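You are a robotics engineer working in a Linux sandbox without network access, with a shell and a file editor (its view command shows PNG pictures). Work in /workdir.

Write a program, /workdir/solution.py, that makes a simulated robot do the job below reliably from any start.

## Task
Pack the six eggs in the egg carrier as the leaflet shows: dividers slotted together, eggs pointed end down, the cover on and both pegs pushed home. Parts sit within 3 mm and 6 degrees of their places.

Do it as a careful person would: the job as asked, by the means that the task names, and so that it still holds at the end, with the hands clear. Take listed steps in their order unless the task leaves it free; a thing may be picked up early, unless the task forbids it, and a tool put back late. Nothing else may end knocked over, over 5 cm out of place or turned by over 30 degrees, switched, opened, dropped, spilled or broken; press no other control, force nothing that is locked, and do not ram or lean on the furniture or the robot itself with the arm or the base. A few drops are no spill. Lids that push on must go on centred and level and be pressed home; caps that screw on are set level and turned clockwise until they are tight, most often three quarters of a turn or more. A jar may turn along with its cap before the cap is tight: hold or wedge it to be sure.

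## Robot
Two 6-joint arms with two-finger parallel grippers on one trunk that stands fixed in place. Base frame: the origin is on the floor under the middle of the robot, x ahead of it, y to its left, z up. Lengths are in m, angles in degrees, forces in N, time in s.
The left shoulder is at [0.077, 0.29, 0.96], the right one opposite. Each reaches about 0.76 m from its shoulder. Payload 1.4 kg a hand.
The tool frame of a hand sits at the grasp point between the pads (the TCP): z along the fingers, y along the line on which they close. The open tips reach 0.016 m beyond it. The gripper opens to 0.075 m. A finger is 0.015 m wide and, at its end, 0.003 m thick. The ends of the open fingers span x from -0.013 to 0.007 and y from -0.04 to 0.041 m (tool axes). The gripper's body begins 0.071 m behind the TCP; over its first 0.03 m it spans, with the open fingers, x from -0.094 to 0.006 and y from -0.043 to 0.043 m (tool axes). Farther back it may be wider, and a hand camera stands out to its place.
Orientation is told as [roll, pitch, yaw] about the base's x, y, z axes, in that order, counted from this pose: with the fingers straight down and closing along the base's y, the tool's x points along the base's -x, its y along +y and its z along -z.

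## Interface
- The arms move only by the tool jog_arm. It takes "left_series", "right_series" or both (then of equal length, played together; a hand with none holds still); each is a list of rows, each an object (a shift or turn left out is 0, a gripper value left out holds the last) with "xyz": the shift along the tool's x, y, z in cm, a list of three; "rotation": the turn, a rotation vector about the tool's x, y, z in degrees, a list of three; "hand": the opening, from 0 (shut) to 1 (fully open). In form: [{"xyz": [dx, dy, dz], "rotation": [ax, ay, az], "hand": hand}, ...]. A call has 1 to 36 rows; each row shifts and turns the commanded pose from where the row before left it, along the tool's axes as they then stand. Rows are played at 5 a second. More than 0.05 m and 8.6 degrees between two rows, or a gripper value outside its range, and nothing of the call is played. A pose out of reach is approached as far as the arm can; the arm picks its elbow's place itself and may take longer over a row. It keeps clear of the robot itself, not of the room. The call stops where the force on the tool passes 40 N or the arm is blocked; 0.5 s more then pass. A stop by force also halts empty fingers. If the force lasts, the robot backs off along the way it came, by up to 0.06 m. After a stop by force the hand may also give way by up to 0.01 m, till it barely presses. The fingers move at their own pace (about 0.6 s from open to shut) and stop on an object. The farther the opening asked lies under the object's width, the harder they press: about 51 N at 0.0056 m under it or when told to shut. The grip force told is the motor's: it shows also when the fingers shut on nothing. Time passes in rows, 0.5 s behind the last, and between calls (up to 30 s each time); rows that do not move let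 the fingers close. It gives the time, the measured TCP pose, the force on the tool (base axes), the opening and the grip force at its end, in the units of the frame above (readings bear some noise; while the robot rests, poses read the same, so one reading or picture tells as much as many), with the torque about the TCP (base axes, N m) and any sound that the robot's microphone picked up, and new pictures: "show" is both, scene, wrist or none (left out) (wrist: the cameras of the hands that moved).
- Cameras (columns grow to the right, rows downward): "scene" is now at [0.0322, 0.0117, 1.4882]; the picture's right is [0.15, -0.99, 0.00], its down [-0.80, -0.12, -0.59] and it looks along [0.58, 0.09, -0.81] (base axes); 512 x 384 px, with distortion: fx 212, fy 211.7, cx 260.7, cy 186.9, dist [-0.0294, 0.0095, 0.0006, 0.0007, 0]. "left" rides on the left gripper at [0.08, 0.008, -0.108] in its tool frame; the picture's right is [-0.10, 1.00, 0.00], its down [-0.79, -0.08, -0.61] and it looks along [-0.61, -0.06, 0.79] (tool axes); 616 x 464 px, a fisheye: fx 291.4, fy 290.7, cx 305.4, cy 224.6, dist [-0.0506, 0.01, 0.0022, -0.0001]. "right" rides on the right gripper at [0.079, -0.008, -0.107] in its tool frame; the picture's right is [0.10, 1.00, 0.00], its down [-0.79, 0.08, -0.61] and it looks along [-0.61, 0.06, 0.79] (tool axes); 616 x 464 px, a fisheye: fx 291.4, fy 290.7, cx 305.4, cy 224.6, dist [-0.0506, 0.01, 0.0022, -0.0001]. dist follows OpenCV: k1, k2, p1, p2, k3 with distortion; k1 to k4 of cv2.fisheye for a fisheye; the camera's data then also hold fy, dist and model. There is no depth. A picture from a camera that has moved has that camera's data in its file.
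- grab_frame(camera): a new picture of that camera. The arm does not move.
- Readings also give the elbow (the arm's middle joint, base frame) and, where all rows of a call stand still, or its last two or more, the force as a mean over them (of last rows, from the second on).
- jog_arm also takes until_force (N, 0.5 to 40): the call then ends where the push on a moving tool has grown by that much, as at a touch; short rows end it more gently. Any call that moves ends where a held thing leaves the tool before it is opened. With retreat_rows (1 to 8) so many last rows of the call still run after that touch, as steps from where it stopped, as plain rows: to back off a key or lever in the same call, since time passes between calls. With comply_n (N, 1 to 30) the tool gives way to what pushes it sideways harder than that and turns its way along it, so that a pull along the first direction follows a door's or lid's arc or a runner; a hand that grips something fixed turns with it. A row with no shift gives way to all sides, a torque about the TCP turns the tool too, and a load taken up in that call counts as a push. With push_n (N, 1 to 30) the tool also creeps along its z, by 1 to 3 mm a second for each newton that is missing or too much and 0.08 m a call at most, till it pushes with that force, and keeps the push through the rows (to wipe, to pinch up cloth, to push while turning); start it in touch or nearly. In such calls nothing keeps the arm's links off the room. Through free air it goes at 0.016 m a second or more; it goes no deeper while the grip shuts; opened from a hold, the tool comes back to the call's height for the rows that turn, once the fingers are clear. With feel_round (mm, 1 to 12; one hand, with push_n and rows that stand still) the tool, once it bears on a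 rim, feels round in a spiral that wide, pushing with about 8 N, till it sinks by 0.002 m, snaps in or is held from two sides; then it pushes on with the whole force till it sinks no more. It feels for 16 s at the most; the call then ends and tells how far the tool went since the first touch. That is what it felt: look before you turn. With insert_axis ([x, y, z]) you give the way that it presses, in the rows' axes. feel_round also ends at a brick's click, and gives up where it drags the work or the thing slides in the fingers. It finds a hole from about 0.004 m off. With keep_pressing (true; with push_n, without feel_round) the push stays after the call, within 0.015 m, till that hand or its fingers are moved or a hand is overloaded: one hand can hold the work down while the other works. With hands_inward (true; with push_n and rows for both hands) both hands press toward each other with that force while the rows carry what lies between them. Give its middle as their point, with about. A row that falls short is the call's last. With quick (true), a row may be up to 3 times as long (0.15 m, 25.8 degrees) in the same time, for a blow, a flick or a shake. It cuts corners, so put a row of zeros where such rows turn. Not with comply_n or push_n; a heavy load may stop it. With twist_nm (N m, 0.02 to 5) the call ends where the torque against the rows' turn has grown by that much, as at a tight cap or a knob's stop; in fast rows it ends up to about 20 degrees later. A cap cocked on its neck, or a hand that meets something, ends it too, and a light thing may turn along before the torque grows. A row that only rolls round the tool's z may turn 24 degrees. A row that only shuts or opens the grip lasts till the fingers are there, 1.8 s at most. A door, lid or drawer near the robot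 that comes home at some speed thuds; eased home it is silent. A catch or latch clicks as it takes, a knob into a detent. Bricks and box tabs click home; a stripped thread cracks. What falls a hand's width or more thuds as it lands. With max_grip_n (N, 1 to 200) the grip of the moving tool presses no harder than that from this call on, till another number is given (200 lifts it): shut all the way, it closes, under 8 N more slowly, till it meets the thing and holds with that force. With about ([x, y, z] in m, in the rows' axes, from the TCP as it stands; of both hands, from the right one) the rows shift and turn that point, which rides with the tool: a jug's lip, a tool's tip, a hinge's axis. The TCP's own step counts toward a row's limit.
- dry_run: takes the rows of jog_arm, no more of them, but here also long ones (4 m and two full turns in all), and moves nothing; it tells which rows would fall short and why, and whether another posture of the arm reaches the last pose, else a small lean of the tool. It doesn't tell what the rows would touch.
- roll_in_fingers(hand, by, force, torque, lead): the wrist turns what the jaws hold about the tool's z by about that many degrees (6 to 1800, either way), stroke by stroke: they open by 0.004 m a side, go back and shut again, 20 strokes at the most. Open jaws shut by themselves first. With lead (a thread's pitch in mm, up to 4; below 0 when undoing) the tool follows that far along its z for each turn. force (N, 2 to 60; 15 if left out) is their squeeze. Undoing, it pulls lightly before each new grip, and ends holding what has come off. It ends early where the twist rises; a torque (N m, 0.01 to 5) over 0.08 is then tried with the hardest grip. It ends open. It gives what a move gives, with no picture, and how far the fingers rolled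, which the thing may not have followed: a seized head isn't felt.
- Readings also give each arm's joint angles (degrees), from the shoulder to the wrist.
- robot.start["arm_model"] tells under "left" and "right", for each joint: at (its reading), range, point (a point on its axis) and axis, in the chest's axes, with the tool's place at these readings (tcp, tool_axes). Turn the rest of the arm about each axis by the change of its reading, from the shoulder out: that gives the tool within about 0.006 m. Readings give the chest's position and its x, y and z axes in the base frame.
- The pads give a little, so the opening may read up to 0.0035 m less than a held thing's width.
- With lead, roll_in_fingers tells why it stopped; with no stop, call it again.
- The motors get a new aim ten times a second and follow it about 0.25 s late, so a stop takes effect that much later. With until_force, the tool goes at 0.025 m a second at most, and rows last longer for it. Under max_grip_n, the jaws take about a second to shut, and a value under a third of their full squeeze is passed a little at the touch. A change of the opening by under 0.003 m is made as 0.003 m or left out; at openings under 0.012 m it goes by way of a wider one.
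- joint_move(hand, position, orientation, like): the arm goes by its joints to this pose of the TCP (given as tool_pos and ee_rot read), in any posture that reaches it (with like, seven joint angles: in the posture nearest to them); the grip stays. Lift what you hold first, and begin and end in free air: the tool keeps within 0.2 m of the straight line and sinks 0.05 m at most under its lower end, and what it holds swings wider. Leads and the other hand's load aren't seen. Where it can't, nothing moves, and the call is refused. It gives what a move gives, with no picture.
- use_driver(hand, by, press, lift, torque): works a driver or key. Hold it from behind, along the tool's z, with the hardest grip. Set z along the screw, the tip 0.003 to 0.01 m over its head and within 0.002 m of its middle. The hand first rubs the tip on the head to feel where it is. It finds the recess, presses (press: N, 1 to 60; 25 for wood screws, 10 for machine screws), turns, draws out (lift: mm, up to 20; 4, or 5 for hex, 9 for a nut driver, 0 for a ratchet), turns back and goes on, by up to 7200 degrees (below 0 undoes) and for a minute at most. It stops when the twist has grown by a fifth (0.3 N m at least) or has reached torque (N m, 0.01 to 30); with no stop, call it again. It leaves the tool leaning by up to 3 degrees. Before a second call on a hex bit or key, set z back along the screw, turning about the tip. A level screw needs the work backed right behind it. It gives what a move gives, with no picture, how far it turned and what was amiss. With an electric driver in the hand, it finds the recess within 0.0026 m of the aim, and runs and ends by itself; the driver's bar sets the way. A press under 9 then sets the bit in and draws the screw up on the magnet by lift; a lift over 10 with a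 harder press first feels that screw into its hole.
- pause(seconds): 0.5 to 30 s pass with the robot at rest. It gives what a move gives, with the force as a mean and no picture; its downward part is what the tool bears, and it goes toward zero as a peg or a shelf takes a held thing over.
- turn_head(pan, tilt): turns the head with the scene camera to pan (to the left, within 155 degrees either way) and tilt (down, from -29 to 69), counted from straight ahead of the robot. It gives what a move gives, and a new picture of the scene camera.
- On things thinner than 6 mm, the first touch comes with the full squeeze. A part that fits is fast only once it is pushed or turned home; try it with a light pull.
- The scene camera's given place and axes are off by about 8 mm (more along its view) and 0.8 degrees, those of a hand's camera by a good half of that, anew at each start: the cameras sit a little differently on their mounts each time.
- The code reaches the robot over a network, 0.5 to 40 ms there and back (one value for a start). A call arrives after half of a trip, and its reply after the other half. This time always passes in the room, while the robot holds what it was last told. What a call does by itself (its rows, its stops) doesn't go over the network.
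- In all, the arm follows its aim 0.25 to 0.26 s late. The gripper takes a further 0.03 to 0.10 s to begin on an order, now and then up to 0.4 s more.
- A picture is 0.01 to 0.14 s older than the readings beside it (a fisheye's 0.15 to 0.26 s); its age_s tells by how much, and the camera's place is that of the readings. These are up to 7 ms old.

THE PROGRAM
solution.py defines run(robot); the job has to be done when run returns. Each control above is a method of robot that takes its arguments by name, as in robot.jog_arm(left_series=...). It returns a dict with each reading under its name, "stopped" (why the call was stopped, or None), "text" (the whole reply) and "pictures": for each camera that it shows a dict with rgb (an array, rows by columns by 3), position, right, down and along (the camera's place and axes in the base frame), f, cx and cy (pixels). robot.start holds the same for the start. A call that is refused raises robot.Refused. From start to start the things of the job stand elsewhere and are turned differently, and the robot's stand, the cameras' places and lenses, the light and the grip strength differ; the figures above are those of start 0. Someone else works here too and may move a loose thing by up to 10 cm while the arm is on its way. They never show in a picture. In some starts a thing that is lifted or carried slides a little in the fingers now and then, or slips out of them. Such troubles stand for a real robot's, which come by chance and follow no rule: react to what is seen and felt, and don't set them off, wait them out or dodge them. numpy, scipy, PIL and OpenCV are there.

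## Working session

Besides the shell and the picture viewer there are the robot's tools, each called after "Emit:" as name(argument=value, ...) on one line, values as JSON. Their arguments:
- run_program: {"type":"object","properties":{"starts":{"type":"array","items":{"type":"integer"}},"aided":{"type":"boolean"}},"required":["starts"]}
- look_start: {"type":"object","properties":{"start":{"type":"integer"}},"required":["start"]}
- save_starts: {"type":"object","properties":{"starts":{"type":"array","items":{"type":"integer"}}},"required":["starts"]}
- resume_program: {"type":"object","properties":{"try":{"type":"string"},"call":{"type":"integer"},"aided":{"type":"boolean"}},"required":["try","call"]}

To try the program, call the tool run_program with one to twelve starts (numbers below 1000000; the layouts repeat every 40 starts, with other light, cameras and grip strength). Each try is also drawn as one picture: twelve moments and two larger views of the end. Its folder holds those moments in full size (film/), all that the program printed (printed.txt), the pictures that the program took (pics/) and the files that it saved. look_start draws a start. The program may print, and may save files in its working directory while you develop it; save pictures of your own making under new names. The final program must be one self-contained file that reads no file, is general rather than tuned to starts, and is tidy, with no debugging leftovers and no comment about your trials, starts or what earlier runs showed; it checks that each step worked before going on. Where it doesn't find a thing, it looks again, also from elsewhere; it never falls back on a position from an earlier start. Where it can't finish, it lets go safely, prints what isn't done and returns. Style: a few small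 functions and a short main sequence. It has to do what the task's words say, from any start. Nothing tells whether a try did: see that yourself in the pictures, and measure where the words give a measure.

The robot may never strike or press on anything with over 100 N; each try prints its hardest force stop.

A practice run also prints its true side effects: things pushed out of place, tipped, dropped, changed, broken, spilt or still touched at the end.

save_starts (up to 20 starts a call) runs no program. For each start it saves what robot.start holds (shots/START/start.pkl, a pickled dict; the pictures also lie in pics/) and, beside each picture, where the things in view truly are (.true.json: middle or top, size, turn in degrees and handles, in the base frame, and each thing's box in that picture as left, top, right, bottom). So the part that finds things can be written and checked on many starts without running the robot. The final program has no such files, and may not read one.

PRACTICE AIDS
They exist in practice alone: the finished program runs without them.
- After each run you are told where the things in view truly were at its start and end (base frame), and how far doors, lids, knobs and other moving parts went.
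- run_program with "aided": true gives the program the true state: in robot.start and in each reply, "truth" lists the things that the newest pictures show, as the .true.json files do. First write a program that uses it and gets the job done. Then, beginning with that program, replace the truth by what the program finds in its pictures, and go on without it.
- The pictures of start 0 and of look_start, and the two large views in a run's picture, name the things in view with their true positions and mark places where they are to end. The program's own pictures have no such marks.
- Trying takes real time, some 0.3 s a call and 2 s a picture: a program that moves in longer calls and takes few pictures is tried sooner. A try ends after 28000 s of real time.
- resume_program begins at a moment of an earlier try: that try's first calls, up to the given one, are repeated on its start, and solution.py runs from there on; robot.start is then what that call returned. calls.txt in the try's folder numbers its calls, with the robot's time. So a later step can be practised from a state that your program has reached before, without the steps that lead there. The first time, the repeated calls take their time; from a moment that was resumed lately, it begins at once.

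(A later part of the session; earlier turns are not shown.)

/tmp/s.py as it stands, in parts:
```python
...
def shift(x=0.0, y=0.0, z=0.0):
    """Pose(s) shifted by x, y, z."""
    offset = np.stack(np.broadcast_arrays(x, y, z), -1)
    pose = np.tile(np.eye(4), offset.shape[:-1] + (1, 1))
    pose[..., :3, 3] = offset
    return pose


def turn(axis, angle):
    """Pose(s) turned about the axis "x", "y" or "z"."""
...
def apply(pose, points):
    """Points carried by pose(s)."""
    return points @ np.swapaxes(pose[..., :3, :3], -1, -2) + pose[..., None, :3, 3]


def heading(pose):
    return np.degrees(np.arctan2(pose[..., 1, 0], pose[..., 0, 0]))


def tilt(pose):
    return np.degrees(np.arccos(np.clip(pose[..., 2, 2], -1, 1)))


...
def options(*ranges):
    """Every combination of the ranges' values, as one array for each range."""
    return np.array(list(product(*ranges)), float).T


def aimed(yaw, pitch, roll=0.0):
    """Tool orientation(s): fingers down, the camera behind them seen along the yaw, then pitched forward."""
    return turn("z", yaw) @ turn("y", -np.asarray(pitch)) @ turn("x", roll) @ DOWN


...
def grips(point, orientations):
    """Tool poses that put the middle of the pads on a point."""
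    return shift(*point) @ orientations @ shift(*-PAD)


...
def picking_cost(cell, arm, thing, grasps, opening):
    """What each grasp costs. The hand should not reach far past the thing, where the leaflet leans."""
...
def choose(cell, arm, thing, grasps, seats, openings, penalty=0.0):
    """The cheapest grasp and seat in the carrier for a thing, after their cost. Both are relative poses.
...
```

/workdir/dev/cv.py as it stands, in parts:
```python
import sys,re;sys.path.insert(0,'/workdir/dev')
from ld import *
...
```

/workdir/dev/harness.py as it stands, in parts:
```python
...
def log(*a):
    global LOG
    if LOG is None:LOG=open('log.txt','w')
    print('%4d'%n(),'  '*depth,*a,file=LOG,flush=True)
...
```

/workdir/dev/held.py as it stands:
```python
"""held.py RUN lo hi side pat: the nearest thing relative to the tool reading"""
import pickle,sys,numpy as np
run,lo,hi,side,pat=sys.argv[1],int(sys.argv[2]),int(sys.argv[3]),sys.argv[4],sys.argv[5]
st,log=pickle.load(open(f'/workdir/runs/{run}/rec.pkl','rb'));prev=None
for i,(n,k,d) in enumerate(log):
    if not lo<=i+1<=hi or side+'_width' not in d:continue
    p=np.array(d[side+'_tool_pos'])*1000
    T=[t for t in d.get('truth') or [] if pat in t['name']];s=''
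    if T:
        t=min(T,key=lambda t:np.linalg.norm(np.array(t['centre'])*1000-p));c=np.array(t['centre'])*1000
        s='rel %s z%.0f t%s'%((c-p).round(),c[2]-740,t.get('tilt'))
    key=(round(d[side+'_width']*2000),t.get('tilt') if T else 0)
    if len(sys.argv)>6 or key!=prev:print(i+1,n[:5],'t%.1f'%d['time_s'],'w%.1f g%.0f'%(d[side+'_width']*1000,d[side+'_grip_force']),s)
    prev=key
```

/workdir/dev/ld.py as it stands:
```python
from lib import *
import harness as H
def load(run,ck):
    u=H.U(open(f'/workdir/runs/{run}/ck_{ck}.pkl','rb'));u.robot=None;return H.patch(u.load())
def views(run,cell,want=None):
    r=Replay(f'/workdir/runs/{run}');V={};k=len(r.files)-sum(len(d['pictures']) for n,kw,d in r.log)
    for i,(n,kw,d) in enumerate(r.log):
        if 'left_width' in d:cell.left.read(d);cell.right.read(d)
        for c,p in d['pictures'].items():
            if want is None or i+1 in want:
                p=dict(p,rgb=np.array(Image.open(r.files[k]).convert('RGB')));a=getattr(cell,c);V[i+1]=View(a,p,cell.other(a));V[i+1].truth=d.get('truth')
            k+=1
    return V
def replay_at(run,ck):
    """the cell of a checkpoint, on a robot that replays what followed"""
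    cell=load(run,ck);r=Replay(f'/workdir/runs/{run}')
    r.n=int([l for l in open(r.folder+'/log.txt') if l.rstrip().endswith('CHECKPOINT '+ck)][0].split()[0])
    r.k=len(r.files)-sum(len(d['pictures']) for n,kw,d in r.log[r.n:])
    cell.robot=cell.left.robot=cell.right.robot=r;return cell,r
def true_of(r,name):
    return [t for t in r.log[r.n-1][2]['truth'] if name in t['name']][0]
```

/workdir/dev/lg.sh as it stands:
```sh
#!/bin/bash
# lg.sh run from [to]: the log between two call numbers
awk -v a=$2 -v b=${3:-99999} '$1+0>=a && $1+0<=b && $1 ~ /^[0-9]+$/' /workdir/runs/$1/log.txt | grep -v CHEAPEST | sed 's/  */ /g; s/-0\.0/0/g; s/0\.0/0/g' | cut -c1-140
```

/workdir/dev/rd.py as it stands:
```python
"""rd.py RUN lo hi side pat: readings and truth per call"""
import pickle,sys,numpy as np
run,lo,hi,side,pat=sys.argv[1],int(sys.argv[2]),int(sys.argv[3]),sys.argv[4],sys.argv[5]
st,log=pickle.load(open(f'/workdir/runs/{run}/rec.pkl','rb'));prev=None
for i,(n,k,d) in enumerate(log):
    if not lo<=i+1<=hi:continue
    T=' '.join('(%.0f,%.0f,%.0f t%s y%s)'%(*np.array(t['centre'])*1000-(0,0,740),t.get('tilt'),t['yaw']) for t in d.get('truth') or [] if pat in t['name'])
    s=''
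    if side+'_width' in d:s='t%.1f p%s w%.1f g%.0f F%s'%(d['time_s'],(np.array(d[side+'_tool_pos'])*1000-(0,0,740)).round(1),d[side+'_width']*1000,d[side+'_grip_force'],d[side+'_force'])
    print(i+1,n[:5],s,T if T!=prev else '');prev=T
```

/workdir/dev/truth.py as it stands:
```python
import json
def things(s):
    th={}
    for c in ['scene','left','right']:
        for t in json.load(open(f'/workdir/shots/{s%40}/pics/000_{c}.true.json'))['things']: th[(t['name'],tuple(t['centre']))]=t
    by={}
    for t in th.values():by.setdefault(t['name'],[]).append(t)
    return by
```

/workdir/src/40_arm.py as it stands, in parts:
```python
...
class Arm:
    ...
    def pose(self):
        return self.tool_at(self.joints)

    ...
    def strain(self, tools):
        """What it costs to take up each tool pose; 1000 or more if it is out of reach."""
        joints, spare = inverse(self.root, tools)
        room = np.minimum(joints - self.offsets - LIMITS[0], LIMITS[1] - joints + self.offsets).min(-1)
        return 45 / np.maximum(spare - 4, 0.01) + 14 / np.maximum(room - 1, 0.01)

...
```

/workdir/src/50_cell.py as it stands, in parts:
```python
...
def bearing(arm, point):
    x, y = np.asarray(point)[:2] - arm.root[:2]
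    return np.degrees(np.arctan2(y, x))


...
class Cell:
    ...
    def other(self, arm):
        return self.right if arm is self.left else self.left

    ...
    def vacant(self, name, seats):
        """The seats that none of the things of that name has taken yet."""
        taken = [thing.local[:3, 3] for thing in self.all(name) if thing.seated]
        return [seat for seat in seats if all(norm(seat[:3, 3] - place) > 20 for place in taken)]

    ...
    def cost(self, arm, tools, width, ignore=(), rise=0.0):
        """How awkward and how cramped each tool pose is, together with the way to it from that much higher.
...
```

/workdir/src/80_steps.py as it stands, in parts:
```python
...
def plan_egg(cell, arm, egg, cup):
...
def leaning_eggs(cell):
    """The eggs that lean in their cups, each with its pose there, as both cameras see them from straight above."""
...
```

```bash
cd /workdir; dev/lg.sh 051_start78 1465 1860 | cut -c1-150 | grep -v "see . carrier" | head -120;  python3 dev/held.py 051_start78 1560 1860 right brown | cut -c1-70 | head -60
```

```text
1465 see r egg 0.87 moved [-0.1 -1.2 0.8 0 0 0]
1465 => egg [-62.2 -31.0 7.1] ypr [-52.5 0 0] F [0.3 0.9 -1.7]
1465 CHECKPOINT 10
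1465 ##### egg 6 of 6
1465 TURN_EGG 84
1465 APPROACH egg
1466 travel r [260 -320 990] q [ -4. -13. 114. 71. 1. 6.]
1467 travel l [440 130.8 816.4] q [-26. 29. 107. 20. 4. 12.]
1469 see l egg 0.85 moved [-0.9 -0.1 0.2 0.9 -0.1 0.3]
1476 slide l 7 calls way [1.9 -2.3 -27.4] err [-0.5 -0.1 -0.2 0 0.3 0.1] lead [-0.8 -2.3 0.9]
1478 see l egg 0.90 moved [-0.7 -0.8 0.8 0 0 0]
1485 slide l 7 calls way [3.4 -1.5 -20.3] err [0.3 -0.3 -0.4 0 -0.2 -0.1] lead [-2.4 -2.1 -0.4]
1487 see l egg 0.89 moved [-0.8 0.6 0.5 0 0 0]
1494 slide l 7 calls way [-1.1 0.9 0.9] err [-0.1 0.4 -0.9 0.2 0.1 0] lead [-0.3 -3.2 5.6]
1496 see l egg 0.91 moved [0.5 0.4 0.6 0 0 -0.1]
1498 shut l 41.7
1501 slide l 3 calls way [0 0 18.0] err [0.3 -0.1 0.1 0.1 0.1 0] lead [2.1 -2.5 6.9]
1501 PUT_BACK
1525 carry l 24 calls err [1.7 -0.1 -0.1 0 0 -0.2] lo [-1.0 -2.4 -2.2] hi [2.5 1.5 5.6]
1543 slide l 18 calls way [-1.7 0.1 -44.9] err [0.4 1.5 8.0 2.0 -0.1 0.1] lead [-4.6 -6.0 -6.0]
1552 slide l 7 calls way [0 0 45.0] err [0.8 -0.4 1.3 0.1 0.2 0.1] lead [-2.7 -0.3 5.4]
1553 travel l [260 420 990] q [ 31. -12. 112. 67. -4. -30.]
1554 travel r [293.1 -17.2 877.8] q [ 50. 19. 105. 43. -11. -34.]
1557 travel r [296.0 -9.3 852.6] q [ 49. 22. 107. 36. 5. 19.]
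1559 FALLEN 0.81 [298.8 -19.7 774.9] tilt 21 to 47 true [0.299, 023, 0.774] 24 139.0
1559 APPROACH egg
1560 travel r [260 -320 990] q [ -4. -13. 114. 71. 1. 6.]
1561 travel l [290 -22.3 874.5] q [-57. 22. 102. 33. 1. 3.]
1563 see l egg 0.86 moved [0.4 -6.0 4.6 -0.3 0.5 1.0]
1564 travel l [312.4 -8.9 836.0] q [-45. 30. 100. 40. -32. -72.]
1566 see l egg 0.80 moved [-6.4 -9.1 -7.1 -0.5 0.2 0.4]
1574 slide l 8 calls way [-13.3 -13.8 -32.1] err [-0.3 -0.9 -0.1 -0.1 0 -0.3] lead [-4.3 -0.9 0.6]
1576 see l egg 0.66 moved [-1.1 -0.3 3.2 0 0 0]
1581 slide l 5 calls way [-4.6 -4.3 -16.9] err [-0.5 -0.3 -0.2 0 0 0.2] lead [-3.8 0.9 0.3]
1583 see l egg 0.48 moved [0.4 -0.6 1.1 0 0 0]
1590 slide l 7 calls way [0.8 -0.3 1.2] err [-0.1 -0.6 -0.2 0.1 0.1 -0.1] lead [-3.7 1.8 1.2]
1592 see l egg 0.56 moved [-0.3 0.5 -0.5 0 0 0]
1594 shut l 41.4
1597 slide l 3 calls way [0 0 18.0] err [0.9 0.4 -1.6 0.1 0 0.2] lead [0 -1.5 7.8]
1597 PUT
1613 carry l 16 calls err [0.3 0.3 -1.8 -0.1 0.1 0] lo [-1.2 -1.3 -1.8] hi [0.9 0.9 2.9]
1615 see l egg 0.77 moved [-5.3 5.5 7.1 0 -0.1 0]
1615 => egg [-55.9 36.9 54.7] ypr [-14.7 -0.8 0.2] grip [10.9 0.5 32.2] F [-0.5 0.2 -2.1]
1626 slide l 11 calls way [5.9 -5.7 -15.6] err [-1.0 0.4 -1.5 0.1 0 0.2] lead [-1.7 -0.7 2.8]
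1628 => egg [-60.7 30.8 37.5] ypr [-14.6 -0.1 0] grip [10.9 0.4 32.2] F [0.6 0.1 -0.9]
1634 slide l 6 calls way [-0.3 -1.4 -19.5] err [-0.2 -0.2 -0.4 -0.1 -0.1 0] lead [-1.4 0 1.0]
1636 => egg [-62.2 30.6 17.5] ypr [-14.9 0 -0.2] grip [10.9 0.4 32.1] F [-0.1 -0.8 -0.4]
1645 slide l 9 calls way [-0.4 0 -11.5] err [-0.3 -0.3 4.8 0.1 0 0] lead [-0.5 0 -8.0]
1647 => egg [-62.4 31.4 12.3] ypr [-15.0 0.1 0] grip [10.9 0.4 32.1] F [-0.1 1.6 11.2]
1650 slide l 2 calls way [0.7 -0.4 5.2] err [-0.4 1.9 -3.2 0.4 0.5 0.5] lead [0 -1.6 3.6]
1655 slide l 5 calls way [0.5 -1.7 24.2] err [-1.0 1.0 -1.1 0.3 0.1 0] lead [0.8 -1.8 6.5]
1657 see l egg 0.77 moved [-0.3 0.3 0.4 0 0 0]
1657 => egg [-60.3 32.6 36.9] ypr [-15.0 -0.3 0.1] grip [11.2 0.4 31.6] F [-0.1 0.6 -1.4]
1661 slide l 4 calls way [1.6 -1.5 2.1] err [0 -0.1 0.2 0.2 0.1 0] lead [-1.4 -1.6 4.4]
1663 => egg [-61.8 31.4 39.3] ypr [-15.1 -0.1 0] grip [11.2 0.4 31.7] F [1.1 -1.9 -1.0]
1673 slide l 10 calls way [0.3 -0.3 -21.3] err [0.1 -0.1 -0.3 -0.1 0 0.1] lead [0.3 -0.7 3.1]
1675 => egg [-63.4 31.1 17.7] ypr [-15.0 0.1 0.1] grip [11.2 0.4 31.7] F [-1.4 0.8 -1.0]
1684 slide l 9 calls way [-0.1 1.2 -11.8] err [0.6 -0.5 6.7 -0.3 -0.2 0] lead [-2.5 4.0 -8.0]
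1686 => egg [-63.5 30.5 14.6] ypr [-15.0 0.3 -0.3] grip [11.2 0.4 31.7] F [-3.4 2.4 11.4]
1688 slide l 1 calls way [0.3 1.7 1.7] err [-0.2 -0.8 -1.7 -0.3 0.2 0.4] lead [0.1 0.5 1.1]
1693 slide l 5 calls way [0.3 1.0 22.7] err [0.2 -0.1 -1.2 -0.1 -0.3 0] lead [-0.1 -0.6 5.2]
1693 FAILED in put : the egg does not go into its place
1693 RECOVER
1694 shut l 41.1
1701 slide l 6 calls way [-2.6 3.2 39.6] err [-0.5 0.2 -0.2 0 0 -0.3] lead [-0.2 -1.4 5.6]
1701 RECOVER
1702 shut l 41.1
1709 slide l 6 calls way [-2.6 3.2 39.6] err [0.7 1.2 -0.4 0.2 0.1 -0.1] lead [-0.9 -0.9 6.5]
1709 RECOVER
1710 shut l 41.1
1710 PUT_BACK
1725 carry l 15 calls err [-0.1 2.0 -5.3 0.6 0.3 0.2] lo [-0.9 -1.2 -5.3] hi [2.1 2.7 1.8]
1741 slide l 16 calls way [0.1 -2.0 -39.7] err [-0.7 1.6 10.9 0.4 1.5 0.6] lead [4.1 -6.0 -6.0]
1750 slide l 7 calls way [0 0 45.0] err [-0.1 -0.1 -0.1 -0.1 -0.2 0.2] lead [-2.1 -0.9 6.6]
1750 APPROACH egg
1751 travel l [260 420 990] q [ 31. -12. 112. 67. -4. -29.]
1752 travel r [297.2 -37.3 838.5] q [45. 35. 90. 59. 8. 26.]
1754 see r egg 0.78 moved [5.0 13.6 0.2 0.5 0.6 0.3]
1762 slide r 8 calls way [1.4 15.5 -31.5] err [0.2 0.3 0.4 -0.1 0 0.1] lead [-0.7 2.1 -3.4]
1764 see r egg 0.59 moved [-0.9 0.1 0.5 0 0.1 -0.1]
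1775 slide r 11 calls way [-2.7 0.8 -21.7] err [-1.0 0.1 -1.5 -0.1 0 0.1] lead [-1.1 -0.3 -1.6]
1777 see r egg 0.56 moved [-0.2 0.1 -0.7 0.1 0.1 -0.1]
1779 shut r 42.0
1782 slide r 3 calls way [0 0 18.0] err [-0.6 -0.2 -0.4 0 0 0] lead [-0.4 0.9 1.9]
1782 PUT
1800 carry r 18 calls err [-1.1 0.2 -2.9 -0.1 0.2 -0.2] lo [-1.1 -0.9 -2.9] hi [0.5 0.7 1.7]
1802 see r egg 0.61 moved [-2.1 1.5 0.3 0.1 0 0]
1802 => egg [-60.8 31.4 53.3] ypr [157.0 -0.3 0.1] grip [12.8 0 38.8] F [-0.8 -2.5 -2.0]
1812 slide r 10 calls way [0.3 -1.5 -14.3] err [-0.6 1.4 0.4 0 0 0.1] lead [0.2 -1.0 -1.8]
1814 => egg [-61.2 32.5 40] ypr [157.7 -0.1 -0.1] grip [12.8 0 38.8] F [-0.1 0.1 -0.7]
1826 slide r 12 calls way [1.3 -0.8 -22.0] err [-0.2 -0.8 -0.9 -0.1 0 -0.2] lead [1.7 0.2 1.4]
1828 => egg [-62.7 31.4 16.8] ypr [157.5 0 -0.2] grip [12.8 0 38.8] F [0.4 -0.3 -0.7]
1837 slide r 9 calls way [0.2 0.7 -10.8] err [-1.2 0.2 1.5 -0.2 0 0] lead [5.9 -2.5 -8.0]
1839 => egg [-61.9 33.5 8.6] ypr [157.4 -0.5 0] grip [12.8 0 38.8] F [-2.4 -1.9 1.6]
1848 slide r 7 calls way [0 0 45.0] err [0 0 -1.1 -0.1 0.1 0] lead [0.5 0.3 1.7]
1848 APPROVE egg
1850 see r egg 0.75 moved [2.1 -0.9 -0.1 0 0 0]
1850 => egg [-62.3 32.7 8.7] ypr [157.5 -0.4 -0.1] F [-1.1 1.0 -0.4]
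1850 CHECKPOINT 11
1850 ##### standing the eggs upright
1852 travel r [282.1 135.7 900.1] q [ 71. 45. 64. 70. -14. 107.]
1856 travel r [260 -320 990] q [ -4. -13. 114. 71. 1. 6.]
1857 travel l [325.3 93.7 878.2] q [-50. 31. 92. 63. 10. -39.]
1859 LEANING [np.float64(10.9)]
1859 TURN_EGG 11
1859 FAILED in turn_egg : the egg or its place is out of reach
1859 RECOVER
1859 TURN_EGG 11
1859 FAILED in turn_egg : the egg or its place is out of reach
1859 RECOVER
1859 TURN_EGG 11
1859 FAILED in turn_egg : the egg or its place is out of reach
1859 RECOVER
1859 TURN_EGG 11
1859 FAILED in turn_egg : the egg or its place is out of reach
1859 RECOVER
1859 TURN_EGG 11
1859 FAILED in turn_egg : the egg or its place is out of reach
1859 RECOVER
1859 TURN_EGG 11
1560 jog_a t1606.7 w75.0 g0 rel [  38.  294. -212.] z34 t24
1599 jog_a t1651.3 w75.0 g0 rel [  37.  304. -195.] z51 t22
1600 jog_a t1652.0 w75.0 g0 rel [  29.  311. -196.] z50 t20
1601 jog_a t1652.8 w75.0 g0 rel [  26.  321. -194.] z52 t18
1602 jog_a t1653.6 w75.0 g0 rel [  24.  327. -181.] z65 t16
1603 jog_a t1654.3 w75.0 g0 rel [  26.  333. -166.] z80 t15
1604 jog_a t1655.0 w75.0 g0 rel [  22.  344. -164.] z81 t12
1605 jog_a t1655.7 w75.0 g0 rel [  22.  355. -156.] z89 t10
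1606 jog_a t1656.5 w75.0 g0 rel [  18.  368. -158.] z87 t8
1607 jog_a t1657.2 w75.0 g0 rel [  18.  380. -156.] z90 t6
1608 jog_a t1658.1 w75.0 g0 rel [  30.  390. -156.] z90 t4
1609 jog_a t1659.0 w75.0 g0 rel [  40.  399. -160.] z86 t2
1610 jog_a t1659.8 w75.0 g0 rel [  40.  400. -168.] z77 t3
1611 jog_a t1660.5 w75.0 g0 rel [  38.  402. -182.] z63 t2
1612 jog_a t1661.2 w75.0 g0 rel [  38.  404. -176.] z70 t1
1613 jog_a t1661.9 w75.0 g0 rel [  38.  403. -162.] z84 t2
1620 jog_a t1667.3 w75.0 g0 rel [  47.  397. -176.] z70 t3
1626 jog_a t1671.6 w75.0 g0 rel [  46.  399. -178.] z67 t2
1629 jog_a t1673.7 w75.0 g0 rel [  46.  398. -179.] z66 t3
1630 jog_a t1674.5 w75.0 g0 rel [  45.  399. -185.] z60 t2
1632 jog_a t1675.9 w75.0 g0 rel [  47.  397. -193.] z52 t3
1643 jog_a t1683.8 w75.0 g0 rel [  45.  397. -203.] z42 t2
1644 jog_a t1684.5 w75.0 g0 rel [  45.  397. -203.] z42 t3
1648 jog_a t1687.8 w75.0 g0 rel [  45.  398. -204.] z41 t2
1664 jog_a t1699.3 w75.0 g0 rel [  47.  396. -178.] z67 t3
1665 jog_a t1700.0 w75.0 g0 rel [  45.  398. -182.] z63 t2
1666 jog_a t1700.8 w75.0 g0 rel [  46.  396. -186.] z59 t3
1669 jog_a t1702.9 w75.0 g0 rel [  45.  397. -198.] z47 t2
1672 jog_a t1705.1 w75.0 g0 rel [  46.  396. -199.] z46 t3
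1673 jog_a t1705.8 w75.0 g0 rel [  46.  396. -198.] z47 t2
1678 jog_a t1709.3 w75.0 g0 rel [  46.  396. -201.] z44 t3
1689 jog_a t1717.1 w75.0 g0 rel [  44.  397. -200.] z45 t2
1692 jog_a t1719.3 w75.0 g0 rel [  46.  398. -182.] z63 t3
1695 jog_a t1722.0 w75.0 g0 rel [  46.  398. -181.] z64 t2
1711 jog_a t1745.5 w75.0 g0 rel [  43.  403. -118.] z127 t3
1712 jog_a t1746.2 w75.0 g0 rel [  40.  406. -146.] z99 t2
1714 jog_a t1747.9 w75.0 g0 rel [  35.  397. -160.] z85 t3
1715 jog_a t1748.8 w75.0 g0 rel [  23.  384. -156.] z89 t5
1716 jog_a t1749.7 w75.0 g0 rel [  12.  371. -156.] z89 t8
1717 jog_a t1750.5 w75.0 g0 rel [  11.  360. -163.] z82 t9
1718 jog_a t1751.2 w75.0 g0 rel [  13.  347. -162.] z83 t11
1719 jog_a t1751.9 w75.0 g0 rel [  12.  338. -171.] z74 t13
1720 jog_a t1752.6 w75.0 g0 rel [  12.  324. -178.] z67 t15
1721 jog_a t1753.4 w75.0 g0 rel [  16.  316. -189.] z56 t17
1722 jog_a t1754.1 w75.0 g0 rel [  23.  311. -197.] z48 t18
1723 jog_a t1755.0 w75.0 g0 rel [  36.  300. -187.] z58 t21
1724 jog_a t1755.9 w75.0 g0 rel [  38.  287. -187.] z58 t24
1735 jog_a t1764.0 w75.0 g0 rel [  34.  289. -202.] z43 t25
1743 jog_a t1770.0 w75.0 g0 rel [  40.  295. -210.] z35 t35
1752 jog_a t1787.1 w60.3 g0 rel [ -5.  24. -69.] z35 t35
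1779 jog_a t1808.6 w42.0 g21 rel [ -4.   8. -17.] z35 t34
1785 jog_a t1820.3 w42.0 g20 rel [ -3.   7. -18.] z57 t36
1788 jog_a t1822.5 w42.0 g21 rel [ -4.   9. -19.] z76 t35
1790 jog_a t1823.9 w42.0 g21 rel [ -2.   7. -19.] z85 t33
1791 jog_a t1824.7 w42.0 g21 rel [ -1.   8. -19.] z84 t32
1792 jog_a t1825.4 w42.0 g21 rel [ -1.   7. -19.] z83 t30
1793 jog_a t1826.1 w42.0 g21 rel [  0.   7. -19.] z85 t28
1794 jog_a t1826.8 w42.0 g21 rel [  0.   7. -19.] z85 t26
1795 jog_a t1827.5 w42.0 g20 rel [  0.   7. -19.] z83 t24
1796 jog_a t1828.5 w42.0 g21 rel [  1.   7. -19.] z82 t20
```

```bash
cd /workdir; python3 dev/held.py 051_start76 468 478 right brown 1; python3 dev/held.py 051_start75 1276 1290 right peg 1;  python3 dev/held.py 051_start78 1044 1056 right brown 1; python3 dev/rd.py 051_start78 1047 1055 right zzz; dev/lg.sh 051_start75 1270 1300
```

```text
469 jog_a t526.3 w60.3 g0 rel [  6.  -3. -12.] z34 t0
470 jog_a t528.6 w42.1 g23 rel [  6.  -5. -12.] z34 t1
471 jog_a t529.4 w42.1 g23 rel [  6.  -5. -12.] z36 t1
472 jog_a t530.1 w42.1 g23 rel [  6.  -5. -11.] z43 t1
473 jog_a t531.0 w42.1 g22 rel [  6.  -6. -11.] z52 t1
474 jog_a t539.0 w43.0 g0 rel [  6.  -4. -12.] z56 t1
475 jog_a t539.8 w42.1 g23 rel [  5.  -5. -12.] z61 t1
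476 jog_a t540.5 w42.1 g23 rel [  6.  -6. -11.] z59 t3
477 jog_a t541.3 w42.1 g23 rel [  5.  -5. -12.] z51 t5
478 jog_a t542.2 w42.1 g23 rel [  3.  -5. -12.] z52 t8
1276 jog_a t1277.5 w36.3 g0 rel [-15.  -6. -11.] z10 t0
1277 jog_a t1278.2 w36.3 g0 rel [-16.  -5. -11.] z10 t0
1278 pause t1279.2 w36.3 g0 rel [-16.  -5. -11.] z10 t0
1280 jog_a t1280.2 w36.3 g0 rel [-15.  -4. -11.] z10 t0
1281 jog_a t1282.7 w13.3 g23 rel [-14.  -4. -11.] z11 t0
1282 jog_a t1283.5 w13.3 g24 rel [-15.  -3. -11.] z15 t0
1283 jog_a t1284.2 w13.3 g24 rel [-15.  -4. -11.] z20 t1
1284 jog_a t1285.0 w13.9 g0 rel [-14.  -3. -11.] z30 t1
1285 jog_a t1285.7 w13.3 g24 rel [-14.  -4. -12.] z35 t1
1286 jog_a t1292.8 w13.3 g24 rel [  3. -18. -15.] z120 t0
1287 pause t1293.9 w13.3 g24 rel [  3. -18. -16.] z120 t0
1289 jog_a t1295.4 w13.3 g24 rel [  3. -18. -16.] z118 t1
1290 jog_a t1296.2 w13.3 g23 rel [  2. -18. -16.] z109 t1
1044 jog_a t1117.8 w42.0 g21 rel [  2.   5. -10.] z52 t12
1045 jog_a t1118.6 w42.0 g21 rel [  1.   6. -10.] z53 t12
1046 jog_a t1119.3 w42.0 g20 rel [  2.   5. -10.] z53 t11
1047 jog_a t1120.0 w42.0 g21 rel [  1.   6. -10.] z53 t11
1048 jog_a t1120.8 w42.0 g21 rel [  0.   7. -10.] z53 t10
1049 jog_a t1121.5 w42.9 g0 rel [  4.   8. -14.] z48 t15
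1050 jog_a t1122.2 w41.7 g20 rel [  5.   9. -14.] z48 t15
1051 jog_a t1122.9 w41.7 g20 rel [  4.   9. -15.] z47 t15
1052 jog_a t1123.7 w41.7 g20 rel [  4.   9. -14.] z48 t14
1053 jog_a t1124.4 w42.6 g0 rel [  4.  12. -22.] z48 t17
1054 jog_a t1125.1 w39.9 g20 rel [  5.  12. -22.] z60 t18
1055 jog_a t1125.8 w39.9 g21 rel [  6.  11. -21.] z71 t17
1056 jog_a t1126.5 w39.9 g20 rel [  6.  11. -22.] z75 t17
1047 jog_a t1120.0 p[378.  -85.2  63.1] w42.0 g21 F[-0.2, -1.1, -1.7] 
1048 jog_a t1120.8 p[379.6 -73.9  63.4] w42.0 g21 F[-5.4, -2.8, -0.3] 
1049 jog_a t1121.5 p[379.5 -61.7  62.3] w42.9 g0 F[-2.8, -1.9, -0.8] 
1050 jog_a t1122.2 p[379.3 -49.6  62.2] w41.7 g20 F[-3.3, -2.9, -0.2] 
1051 jog_a t1122.9 p[378.7 -37.6  61.9] w41.7 g20 F[1.2, 1.1, -0.4] 
1052 jog_a t1123.7 p[378.8 -26.1  61.9] w41.7 g20 F[-3.1, -2.5, -0.8] 
1053 jog_a t1124.4 p[392.9 -14.6  69.7] w42.6 g0 F[1.4, 2.3, -0.7] 
1054 jog_a t1125.1 p[392.   -2.9  81.9] w39.9 g20 F[3.3, 2.6, -1.5] 
1055 jog_a t1125.8 p[389.9   9.7  92.1] w39.9 g21 F[-3.9, -4.4, -0.6] 
1270 see r peg 0.78 moved [-0.1 0.7 0.4 0.1 0 0.1]
1277 slide r 7 calls way [0.7 0.9 1.1] err [0.4 0.6 1.0 0.2 0 -0.1] lead [-0.1 0.1 -3.1]
1279 see r peg 0.80 moved [0 0.3 -0.5 0.1 0 -0.2]
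1281 shut r 13.3
1285 slide r 4 calls way [-4.5 -1.0 24.1] err [1.4 0.3 1.0 0.1 -0.3 0] lead [-0.1 0.8 1.8]
1285 PUT
1286 carry r 1 calls err [1.0 -2.2 3.6 0 -0.1 -0.6]
1288 see r carrier 0.94 moved [-1.4 3.3 1.4 0.4 0.1 -0.5]
1288 see r peg 0.80 moved [-0.1 0.9 1.3 0 0.1 -0.1]
1288 => peg [-132.7 0 108.3] ypr [-0.1 -0.5 0.4] grip [18.1 0.1 16.3] F [0.5 -0.7 0.6]
1299 slide r 11 calls way [-0.1 2.3 -18.2] err [1.1 -0.6 0.6 -0.1 -0.1 -0.1] lead [-1.8 0.2 -1.4]
```

```bash
cd /workdir; cat dev/dbg.py; python3 dev/dbg.py 051_start78 3 444-461 1563-1615:egg
```

```text
import sys,glob,os
from PIL import Image
import numpy as np
run,cols=sys.argv[1],int(sys.argv[2]);fs=[]
for a in sys.argv[3:]:
    if '-' in a and a[0].isdigit():
        lo,hi=a.split('-');hi,_,pat=hi.partition(':');fs+=[f for f in sorted(glob.glob(f'/workdir/runs/{run}/dbg/*{pat}*.jpg')) if int(lo)<=int(os.path.basename(f)[:4])<=int(hi)]
    else:fs+=sorted(glob.glob(f'/workdir/runs/{run}/dbg/*{a}*.jpg'))
ims=[Image.open(f) for f in fs];w,h=ims[0].size
W=Image.new('RGB',(w*cols,h*((len(ims)+cols-1)//cols)))
for i,m in enumerate(ims):W.paste(m,((i%cols)*w,(i//cols)*h))
if W.size[0]>1900:W=W.resize((1900,int(W.size[1]*1900/W.size[0])),Image.LANCZOS)
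W.save('/workdir/pics/m.png');print(len(ims))
9
```

View /workdir/pics/m.png

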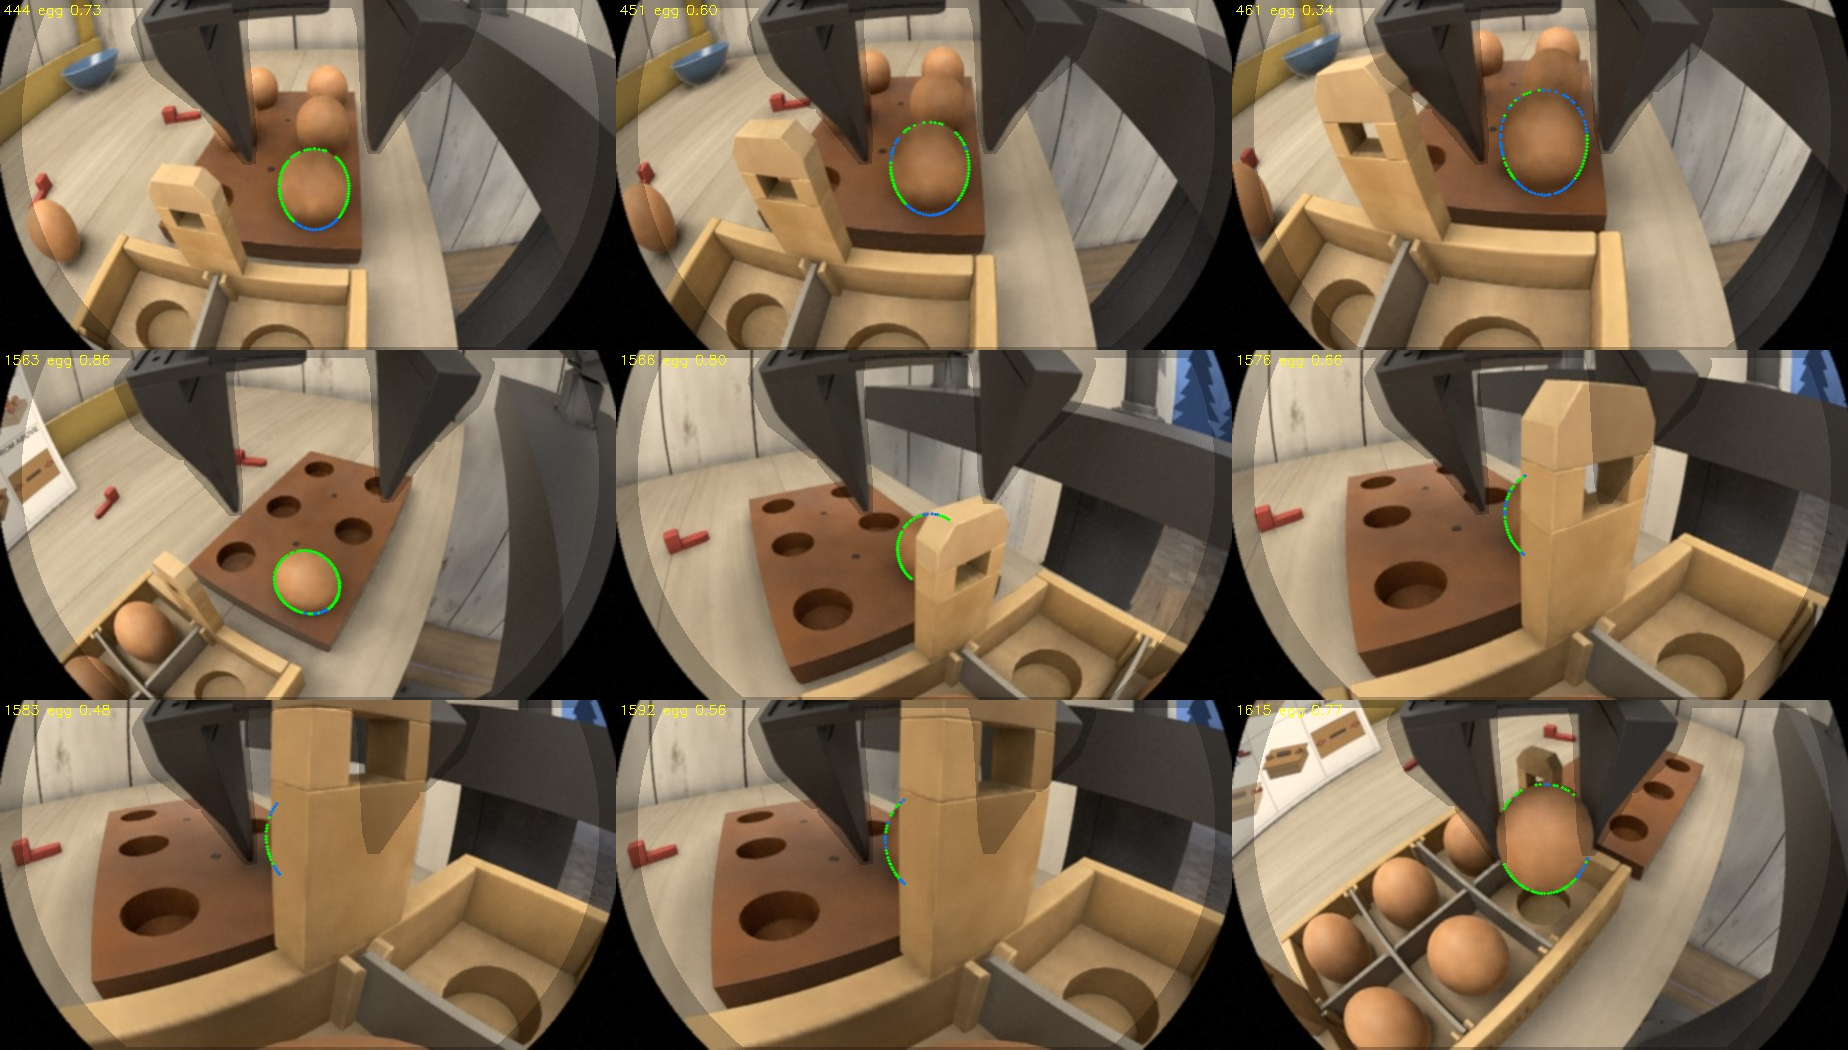

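```bash
cd /workdir; cat > /tmp/a.py <<'E'
import sys;sys.path.insert(0,'/workdir/dev')
from ld import *
import lib
cell,r=replay_at('051_start78','11')
L=leaning_eggs(cell);egg,pose=L[0];print(pose,cell.carrier.pose[:3,3],heading(cell.carrier.pose))
print([t for t in r.log[r.n-1][2]['truth'] if 'brown' in t['name'] and t['tilt']>5])
egg.seated,egg.local=False,pose
cup=cell.vacant('egg',EGG_SEATS)[0];print(cup[:3,3],egg.middle)
for arm in cell.arms:
    print(arm.side,plan_egg(cell,arm,egg,cup)[0])
    yaw = bearing(arm, egg.middle) - heading(egg.pose) + np.arange(-90, 91, 7.5)
    for pitch in (0,12,22,30,37,43):
        grasps = grips((0, 0, 31), aimed(yaw, pitch)) @ shift(-1.5, 0, -3.0)
        tools=egg.pose@grasps
        print(pitch,'gap',cell.gap(arm,tools,51,[egg,cell.other(arm)]).round().astype(int),'strain',np.minimum(arm.strain(tools),99).round().astype(int)[::4])
E
python3 /tmp/a.py
```

```text
[[ -0.91  -0.37  -0.18 -58.21]
 [  0.39  -0.92  -0.06  32.29]
 [ -0.14  -0.12   0.98   6.41]
 [  0.     0.     0.     1.  ]] [336.48 140.43 743.3 ] 90.37662390082053
[{'name': 'brown egg', 'centre': [0.308, 0.076, 0.774], 'size': [0.043, 0.043, 0.056], 'yaw': 20.0, 'tilt': 11, 'foot_top_z': [0.742, 0.806]}]
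[-62.  31.   6.] [306.42  77.01 778.72]
left 72.502827734438
0 gap [-4 -3 -5 -4 -4 -4 -4 -3 -5 -3 -1 -2 -4 -5 -4 -4 -4 -4 -4 -5 -5 -4 -5 -4 -5] strain [1 1 1 1 1 1 1]
12 gap [-5 -5 -5 -4 -5 -5 -3 -3 -4 -3 -1 -1 -3 -4 -4 -4 -5 -4 -5 -4 -5 -4 -4 -5 -4] strain [1 1 1 1 1 1 1]
22 gap [-4 -4 -5 -4 -5 -5 -3 -2 -3 -1 -1  0 -1 -1 -2 -3 -3 -4 -4 -5 -5 -4 -4 -4 -5] strain [1 0 0 0 0 1 1]
30 gap [-3 -4 -4 -4 -3 -3 -5 -1 -1 -1 -1  0  1  0 -1 -2 -3 -4 -3 -5 -5 -4 -5 -4 -3] strain [1 0 1 1 1 1 2]
37 gap [ -4  -4  -4  -3  -4  -1  -1  -1  -1  -1  -1  -1   1   0  -2  -8 -12 -13 -12 -13 -12  -8  -5  -4  -4] strain [1 0 1 1 1 1 5]
43 gap [ -4  -3  -4  -2  -1  -1  -1  -1  -1  -1  -2  -1   0   0  -7 -14 -17 -19 -17 -19 -17 -13  -6  -4  -5] strain [ 2  1  1  1  1  1 99]
right 1221.4319445426595
0 gap [-4 -4 -4 -4 -4 -4 -5 -4 -4 -5 -5 -5 -4 -3 -1 -1 -1 -1 -1 -1 -1  0 -1  0  0] strain [1 1 1 1 1 1 1]
12 gap [-4 -4 -4 -4 -5 -4 -5 -4 -4 -5 -5 -4 -4 -5 -5 -2 -5 -2 -1 -1 -1 -1  0 -1 -2] strain [1 1 1 1 1 1 1]
22 gap [-1 -2 -3 -3 -5 -5 -4 -4 -5 -4 -5 -4 -4 -5 -4 -5 -4 -2 -2 -2 -4 -3 -4 -2 -4] strain [1 1 1 1 1 1 2]
30 gap [ 0 -2 -3 -3 -4 -4 -5 -5 -5 -5 -4 -4 -5 -4 -5 -4 -4 -4 -4 -3 -3 -4 -2 -3 -5] strain [1 1 1 0 1 1 2]
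37 gap [  0  -4 -10 -13 -13 -13 -13 -11  -6  -5  -5  -5  -4  -4  -4  -5  -5  -4  -4  -4  -2  -2  -3  -3  -4] strain [1 1 1 1 1 1 4]
43 gap [ -1  -9 -15 -18 -18 -18 -19 -16 -11  -5  -4  -4  -5  -5  -4  -4  -4  -5  -4  -4  -3  -3  -4  -3  -4] strain [ 2  1  1  1  1  1 99]
```

```bash
cd /workdir; cat > /tmp/a.py <<'E'
import sys;sys.path.insert(0,'/workdir/dev')
from ld import *
import lib
from multiprocessing import Pool
def plan(cell, arm, egg, cup, rolls, high, opening, placing):
    plans, seats = [], cup @ turn("z", np.arange(0, 360, 7.5))
    yaw = bearing(arm, egg.middle) - heading(egg.pose) + np.arange(-90, 91, 7.5)
    for pitch,roll in product((12, 22, 30, 37, 43),rolls):
        grasps = grips((0, 0, high), aimed(yaw, pitch,roll)) @ shift(-1.5, 0, -3.0)
        costs = picking_cost(cell, arm, egg, grasps, opening)
        if costs.min()<1000:plans.append(choose(cell, arm, egg, grasps[[costs.argmin()]], seats, (opening, placing), pitch / 15)[0])
    return min(plans+[1000])
OPT=[((0,),31,51,49),((0,),31,48,48),((0,),34,51,49),((0,),34,49,48),((-8,0,8),31,51,49),((-8,0,8),33,49,48)]
def one(seed):
    rng=np.random.default_rng(seed)
    cell=load(['051_start78','050_start9','050_start19'][seed%3],'11')
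    egg=cell.all('egg')[seed//3%6];cup=egg.local;lean=[6,11,17,25,35][seed%5];a=rng.uniform(0,360)
    egg.seated=False;egg.local=cup@shift(z=EGG_PIVOT)@turn('z',a)@turn('y',lean*1.)@turn('z',-a)@shift(z=-EGG_PIVOT)
    return lean,[int(min(plan(cell,arm,egg,cup,*o) for arm in cell.arms)) for o in OPT]
if __name__=='__main__':
    with Pool(os.cpu_count()) as p:R=p.map(one,range(30))
    for r in sorted(R):print(r)
E
nproc; time OMP_NUM_THREADS=1 OPENBLAS_NUM_THREADS=1 python3 /tmp/a.py
```

```text
2
(6, [23, 15, 18, 13, 23, 13])
(6, [27, 14, 20, 16, 27, 17])
(6, [28, 21, 23, 17, 28, 17])
(6, [30, 24, 26, 19, 29, 23])
(6, [43, 25, 33, 24, 29, 21])
(6, [1000, 108, 34, 18, 41, 19])
(11, [91, 63, 1000, 46, 88, 39])
(11, [1000, 34, 21, 16, 65, 21])
(11, [1000, 55, 32, 17, 244, 18])
(11, [1000, 87, 1000, 58, 1000, 35])
(11, [1000, 228, 1000, 48, 282, 26])
(11, [1000, 1000, 1000, 1000, 1000, 38])
(17, [1000, 53, 1000, 522, 1000, 34])
(17, [1000, 1000, 1000, 1000, 1000, 52])
(17, [1000, 1000, 1000, 1000, 1000, 1000])
(17, [1000, 1000, 1000, 1000, 1000, 1000])
(17, [1000, 1000, 1000, 1000, 1000, 1000])
(17, [1000, 1000, 1000, 1000, 1000, 1000])
(25, [1000, 1000, 1000, 1000, 1000, 71])
(25, [1000, 1000, 1000, 1000, 1000, 1000])
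(25, [1000, 1000, 1000, 1000, 1000, 1000])
(25, [1000, 1000, 1000, 1000, 1000, 1000])
(25, [1000, 1000, 1000, 1000, 1000, 1000])
(25, [1000, 1000, 1000, 1000, 1000, 1000])
(35, [1000, 1000, 1000, 1000, 1000, 1000])
(35, [1000, 1000, 1000, 1000, 1000, 1000])
(35, [1000, 1000, 1000, 1000, 1000, 1000])
(35, [1000, 1000, 1000, 1000, 1000, 1000])
(35, [1000, 1000, 1000, 1000, 1000, 1000])
(35, [1000, 1000, 1000, 1000, 1000, 1000])
real	3m59.134s
user	6m41.841s
sys	0m47.695s
```

```bash
cd /workdir; cat > /tmp/a.py <<'E'
import sys;sys.path.insert(0,'/workdir/dev')
from ld import *
import lib
from multiprocessing import Pool
def plan_righting(cell, arm, egg, cup, dx,dz,opening):
    yaw, pitch, share = options(bearing(arm, egg.middle) + np.arange(-105, 106, 7.5), (0, 10, 20, 30, 40), (0, 0.5, 1))
    tools = grips(apply(egg.pose,np.array([[0,0,30.]]))[0], aimed(yaw, pitch)) @ shift(dx,0,dz)
    lean = Rotation.align_vectors([(0, 0, 1)], [egg.pose[:3, 2]])[0].as_rotvec(degrees=True)
    pitching = (tools[:, :3, 1] @ lean)[:, None] * tools[:, :3, 1]
    seats = shift(*np.tile((cell.carrier.pose @ cup @ shift(z=EGG_PIVOT))[:3, 3],(len(yaw),1)).T)
    seats[:, :3, :3] = Rotation.from_rotvec(pitching + share[:, None] * (lean - pitching), degrees=True).as_matrix() @ egg.pose[:3, :3]
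    seats = seats @ shift(z=-EGG_PIVOT)
    grasps = inv(egg.pose) @ tools
    c1=picking_cost(cell, arm, egg, grasps[::3], opening).repeat(3)
    costs=c1+0.;ok=c1<200
    costs[ok] += cell.cost(arm, (seats @ grasps)[ok], 49, [egg], 40) + 3 * tilt(seats[ok]) + pitch[ok]/15
    b=costs.argmin();return costs[b]-3*tilt(seats[b]),tilt(seats[b]),pitch[b],costs[b]
OPT=[(-1.5,-4,51),(-1.5,-7,51),(-1.5,-7,50),(-4,-7,50),(1,-7,50)]
def one(seed):
    rng=np.random.default_rng(seed)
    cell=load(['051_start78','050_start9','050_start19'][seed%3],'11')
    egg=cell.all('egg')[seed//3%6];cup=egg.local;lean=[6,11,17,25,35][seed%5];a=rng.uniform(0,360)
    egg.seated=False;egg.local=cup@shift(z=EGG_PIVOT)@turn('z',a)@turn('y',lean*1.)@turn('z',-a)@shift(z=-EGG_PIVOT)
    return lean,' | '.join('%4d t%2d p%2d'%min((plan_righting(cell,arm,egg,cup,*o) for arm in cell.arms),key=lambda p:p[3])[:3] for o in OPT)
if __name__=='__main__':
    with Pool(os.cpu_count()) as p:R=p.map(one,range(30))
    for r in sorted(R):print(*r)
E
time OMP_NUM_THREADS=1 OPENBLAS_NUM_THREADS=1 python3 /tmp/a.py
```

```text
6   21 t 0 p20 |   16 t 0 p10 |   15 t 0 p10 |   16 t 0 p30 |   19 t 0 p 0
6   27 t 3 p20 |   17 t 3 p10 |   24 t 0 p20 |   19 t 0 p20 |   22 t 0 p 0
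6   29 t 0 p20 |   23 t 0 p10 |   19 t 0 p10 |   21 t 0 p20 |   36 t 0 p10
6   30 t 3 p20 |   30 t 0 p20 |   25 t 0 p10 |   32 t 0 p30 |   22 t 6 p 0
6   31 t 0 p10 |   21 t 0 p20 |   19 t 0 p10 |   16 t 0 p30 |   17 t 0 p 0
6   31 t 0 p20 |   21 t 0 p10 |   23 t 0 p10 |   28 t 0 p20 |   29 t 0 p 0
11   36 t 5 p20 |   23 t 4 p10 |   18 t 4 p10 |   22 t 4 p30 |   22 t 4 p 0
11   37 t 5 p20 |   34 t 5 p10 |   25 t 5 p10 |   26 t 5 p10 |   25 t 5 p 0
11   39 t 2 p20 |   31 t 2 p10 |   28 t 2 p10 |   22 t 0 p30 |   18 t 4 p 0
11   49 t 3 p10 |   18 t 3 p 0 |   22 t 0 p10 |   24 t 0 p20 |   21 t 3 p 0
11   55 t 3 p10 |   48 t 3 p10 |   43 t 0 p10 |   70 t10 p 0 |   26 t 0 p 0
11   61 t 5 p20 |   38 t 2 p10 |   36 t 2 p10 |   44 t 0 p20 |   40 t 5 p 0
17  200 t 0 p10 |   44 t 0 p10 |   37 t 0 p10 |   49 t 0 p20 |   51 t 0 p 0
17  252 t 6 p20 | 1157 t14 p10 |  568 t 8 p10 |   31 t 3 p20 |   52 t 8 p 0
17 1157 t14 p30 |   42 t16 p 0 |   38 t16 p 0 |   48 t 7 p10 |   33 t 8 p 0
17 1166 t11 p10 |  913 t 3 p10 | 1183 t 5 p20 |   34 t 3 p20 | 1166 t11 p10
17 1170 t 9 p40 |   55 t14 p 0 |   52 t 7 p10 |   36 t 7 p30 |   26 t 7 p 0
17 1199 t 0 p20 |   49 t17 p10 |   72 t 0 p10 |   40 t 1 p20 |   44 t 8 p10
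25 1136 t21 p 0 | 1142 t19 p30 | 1189 t 3 p 0 | 1156 t14 p 0 |  121 t12 p 0
25 1152 t16 p 0 |   81 t20 p20 |   60 t20 p20 |   85 t22 p20 | 1127 t24 p20
25 1152 t16 p30 | 1152 t16 p30 |  106 t 7 p 0 |  139 t 8 p40 | 1152 t16 p30
25 1157 t14 p 0 | 1125 t25 p 0 |  195 t11 p10 |  329 t17 p 0 |   97 t 5 p 0
25 1172 t 9 p30 | 1172 t 9 p30 |  218 t 1 p10 |  251 t 1 p10 |  790 t 3 p30
25 1186 t 4 p40 | 1185 t 5 p40 | 1185 t 5 p40 | 1186 t 4 p40 | 1116 t25 p20
35 1099 t33 p20 | 1099 t33 p20 | 1099 t33 p20 | 1103 t32 p20 | 1096 t34 p20
35 1140 t19 p20 | 1140 t19 p20 | 1140 t19 p20 |  989 t25 p10 | 1140 t19 p20
35 1147 t17 p 0 |  256 t11 p20 |  170 t11 p30 |  310 t11 p30 | 1184 t 5 p30
35 1154 t15 p 0 |  177 t13 p10 | 1166 t11 p 0 | 1171 t 9 p 0 | 1166 t11 p20
35 1195 t 1 p40 |  222 t 9 p30 |  372 t28 p20 | 1195 t 1 p40 | 1195 t 1 p40
35 1198 t 0 p40 |  238 t33 p 0 |  260 t33 p 0 |  110 t34 p40 |  160 t35 p20
real	1m48.935s
user	3m9.053s
sys	0m17.836s
```

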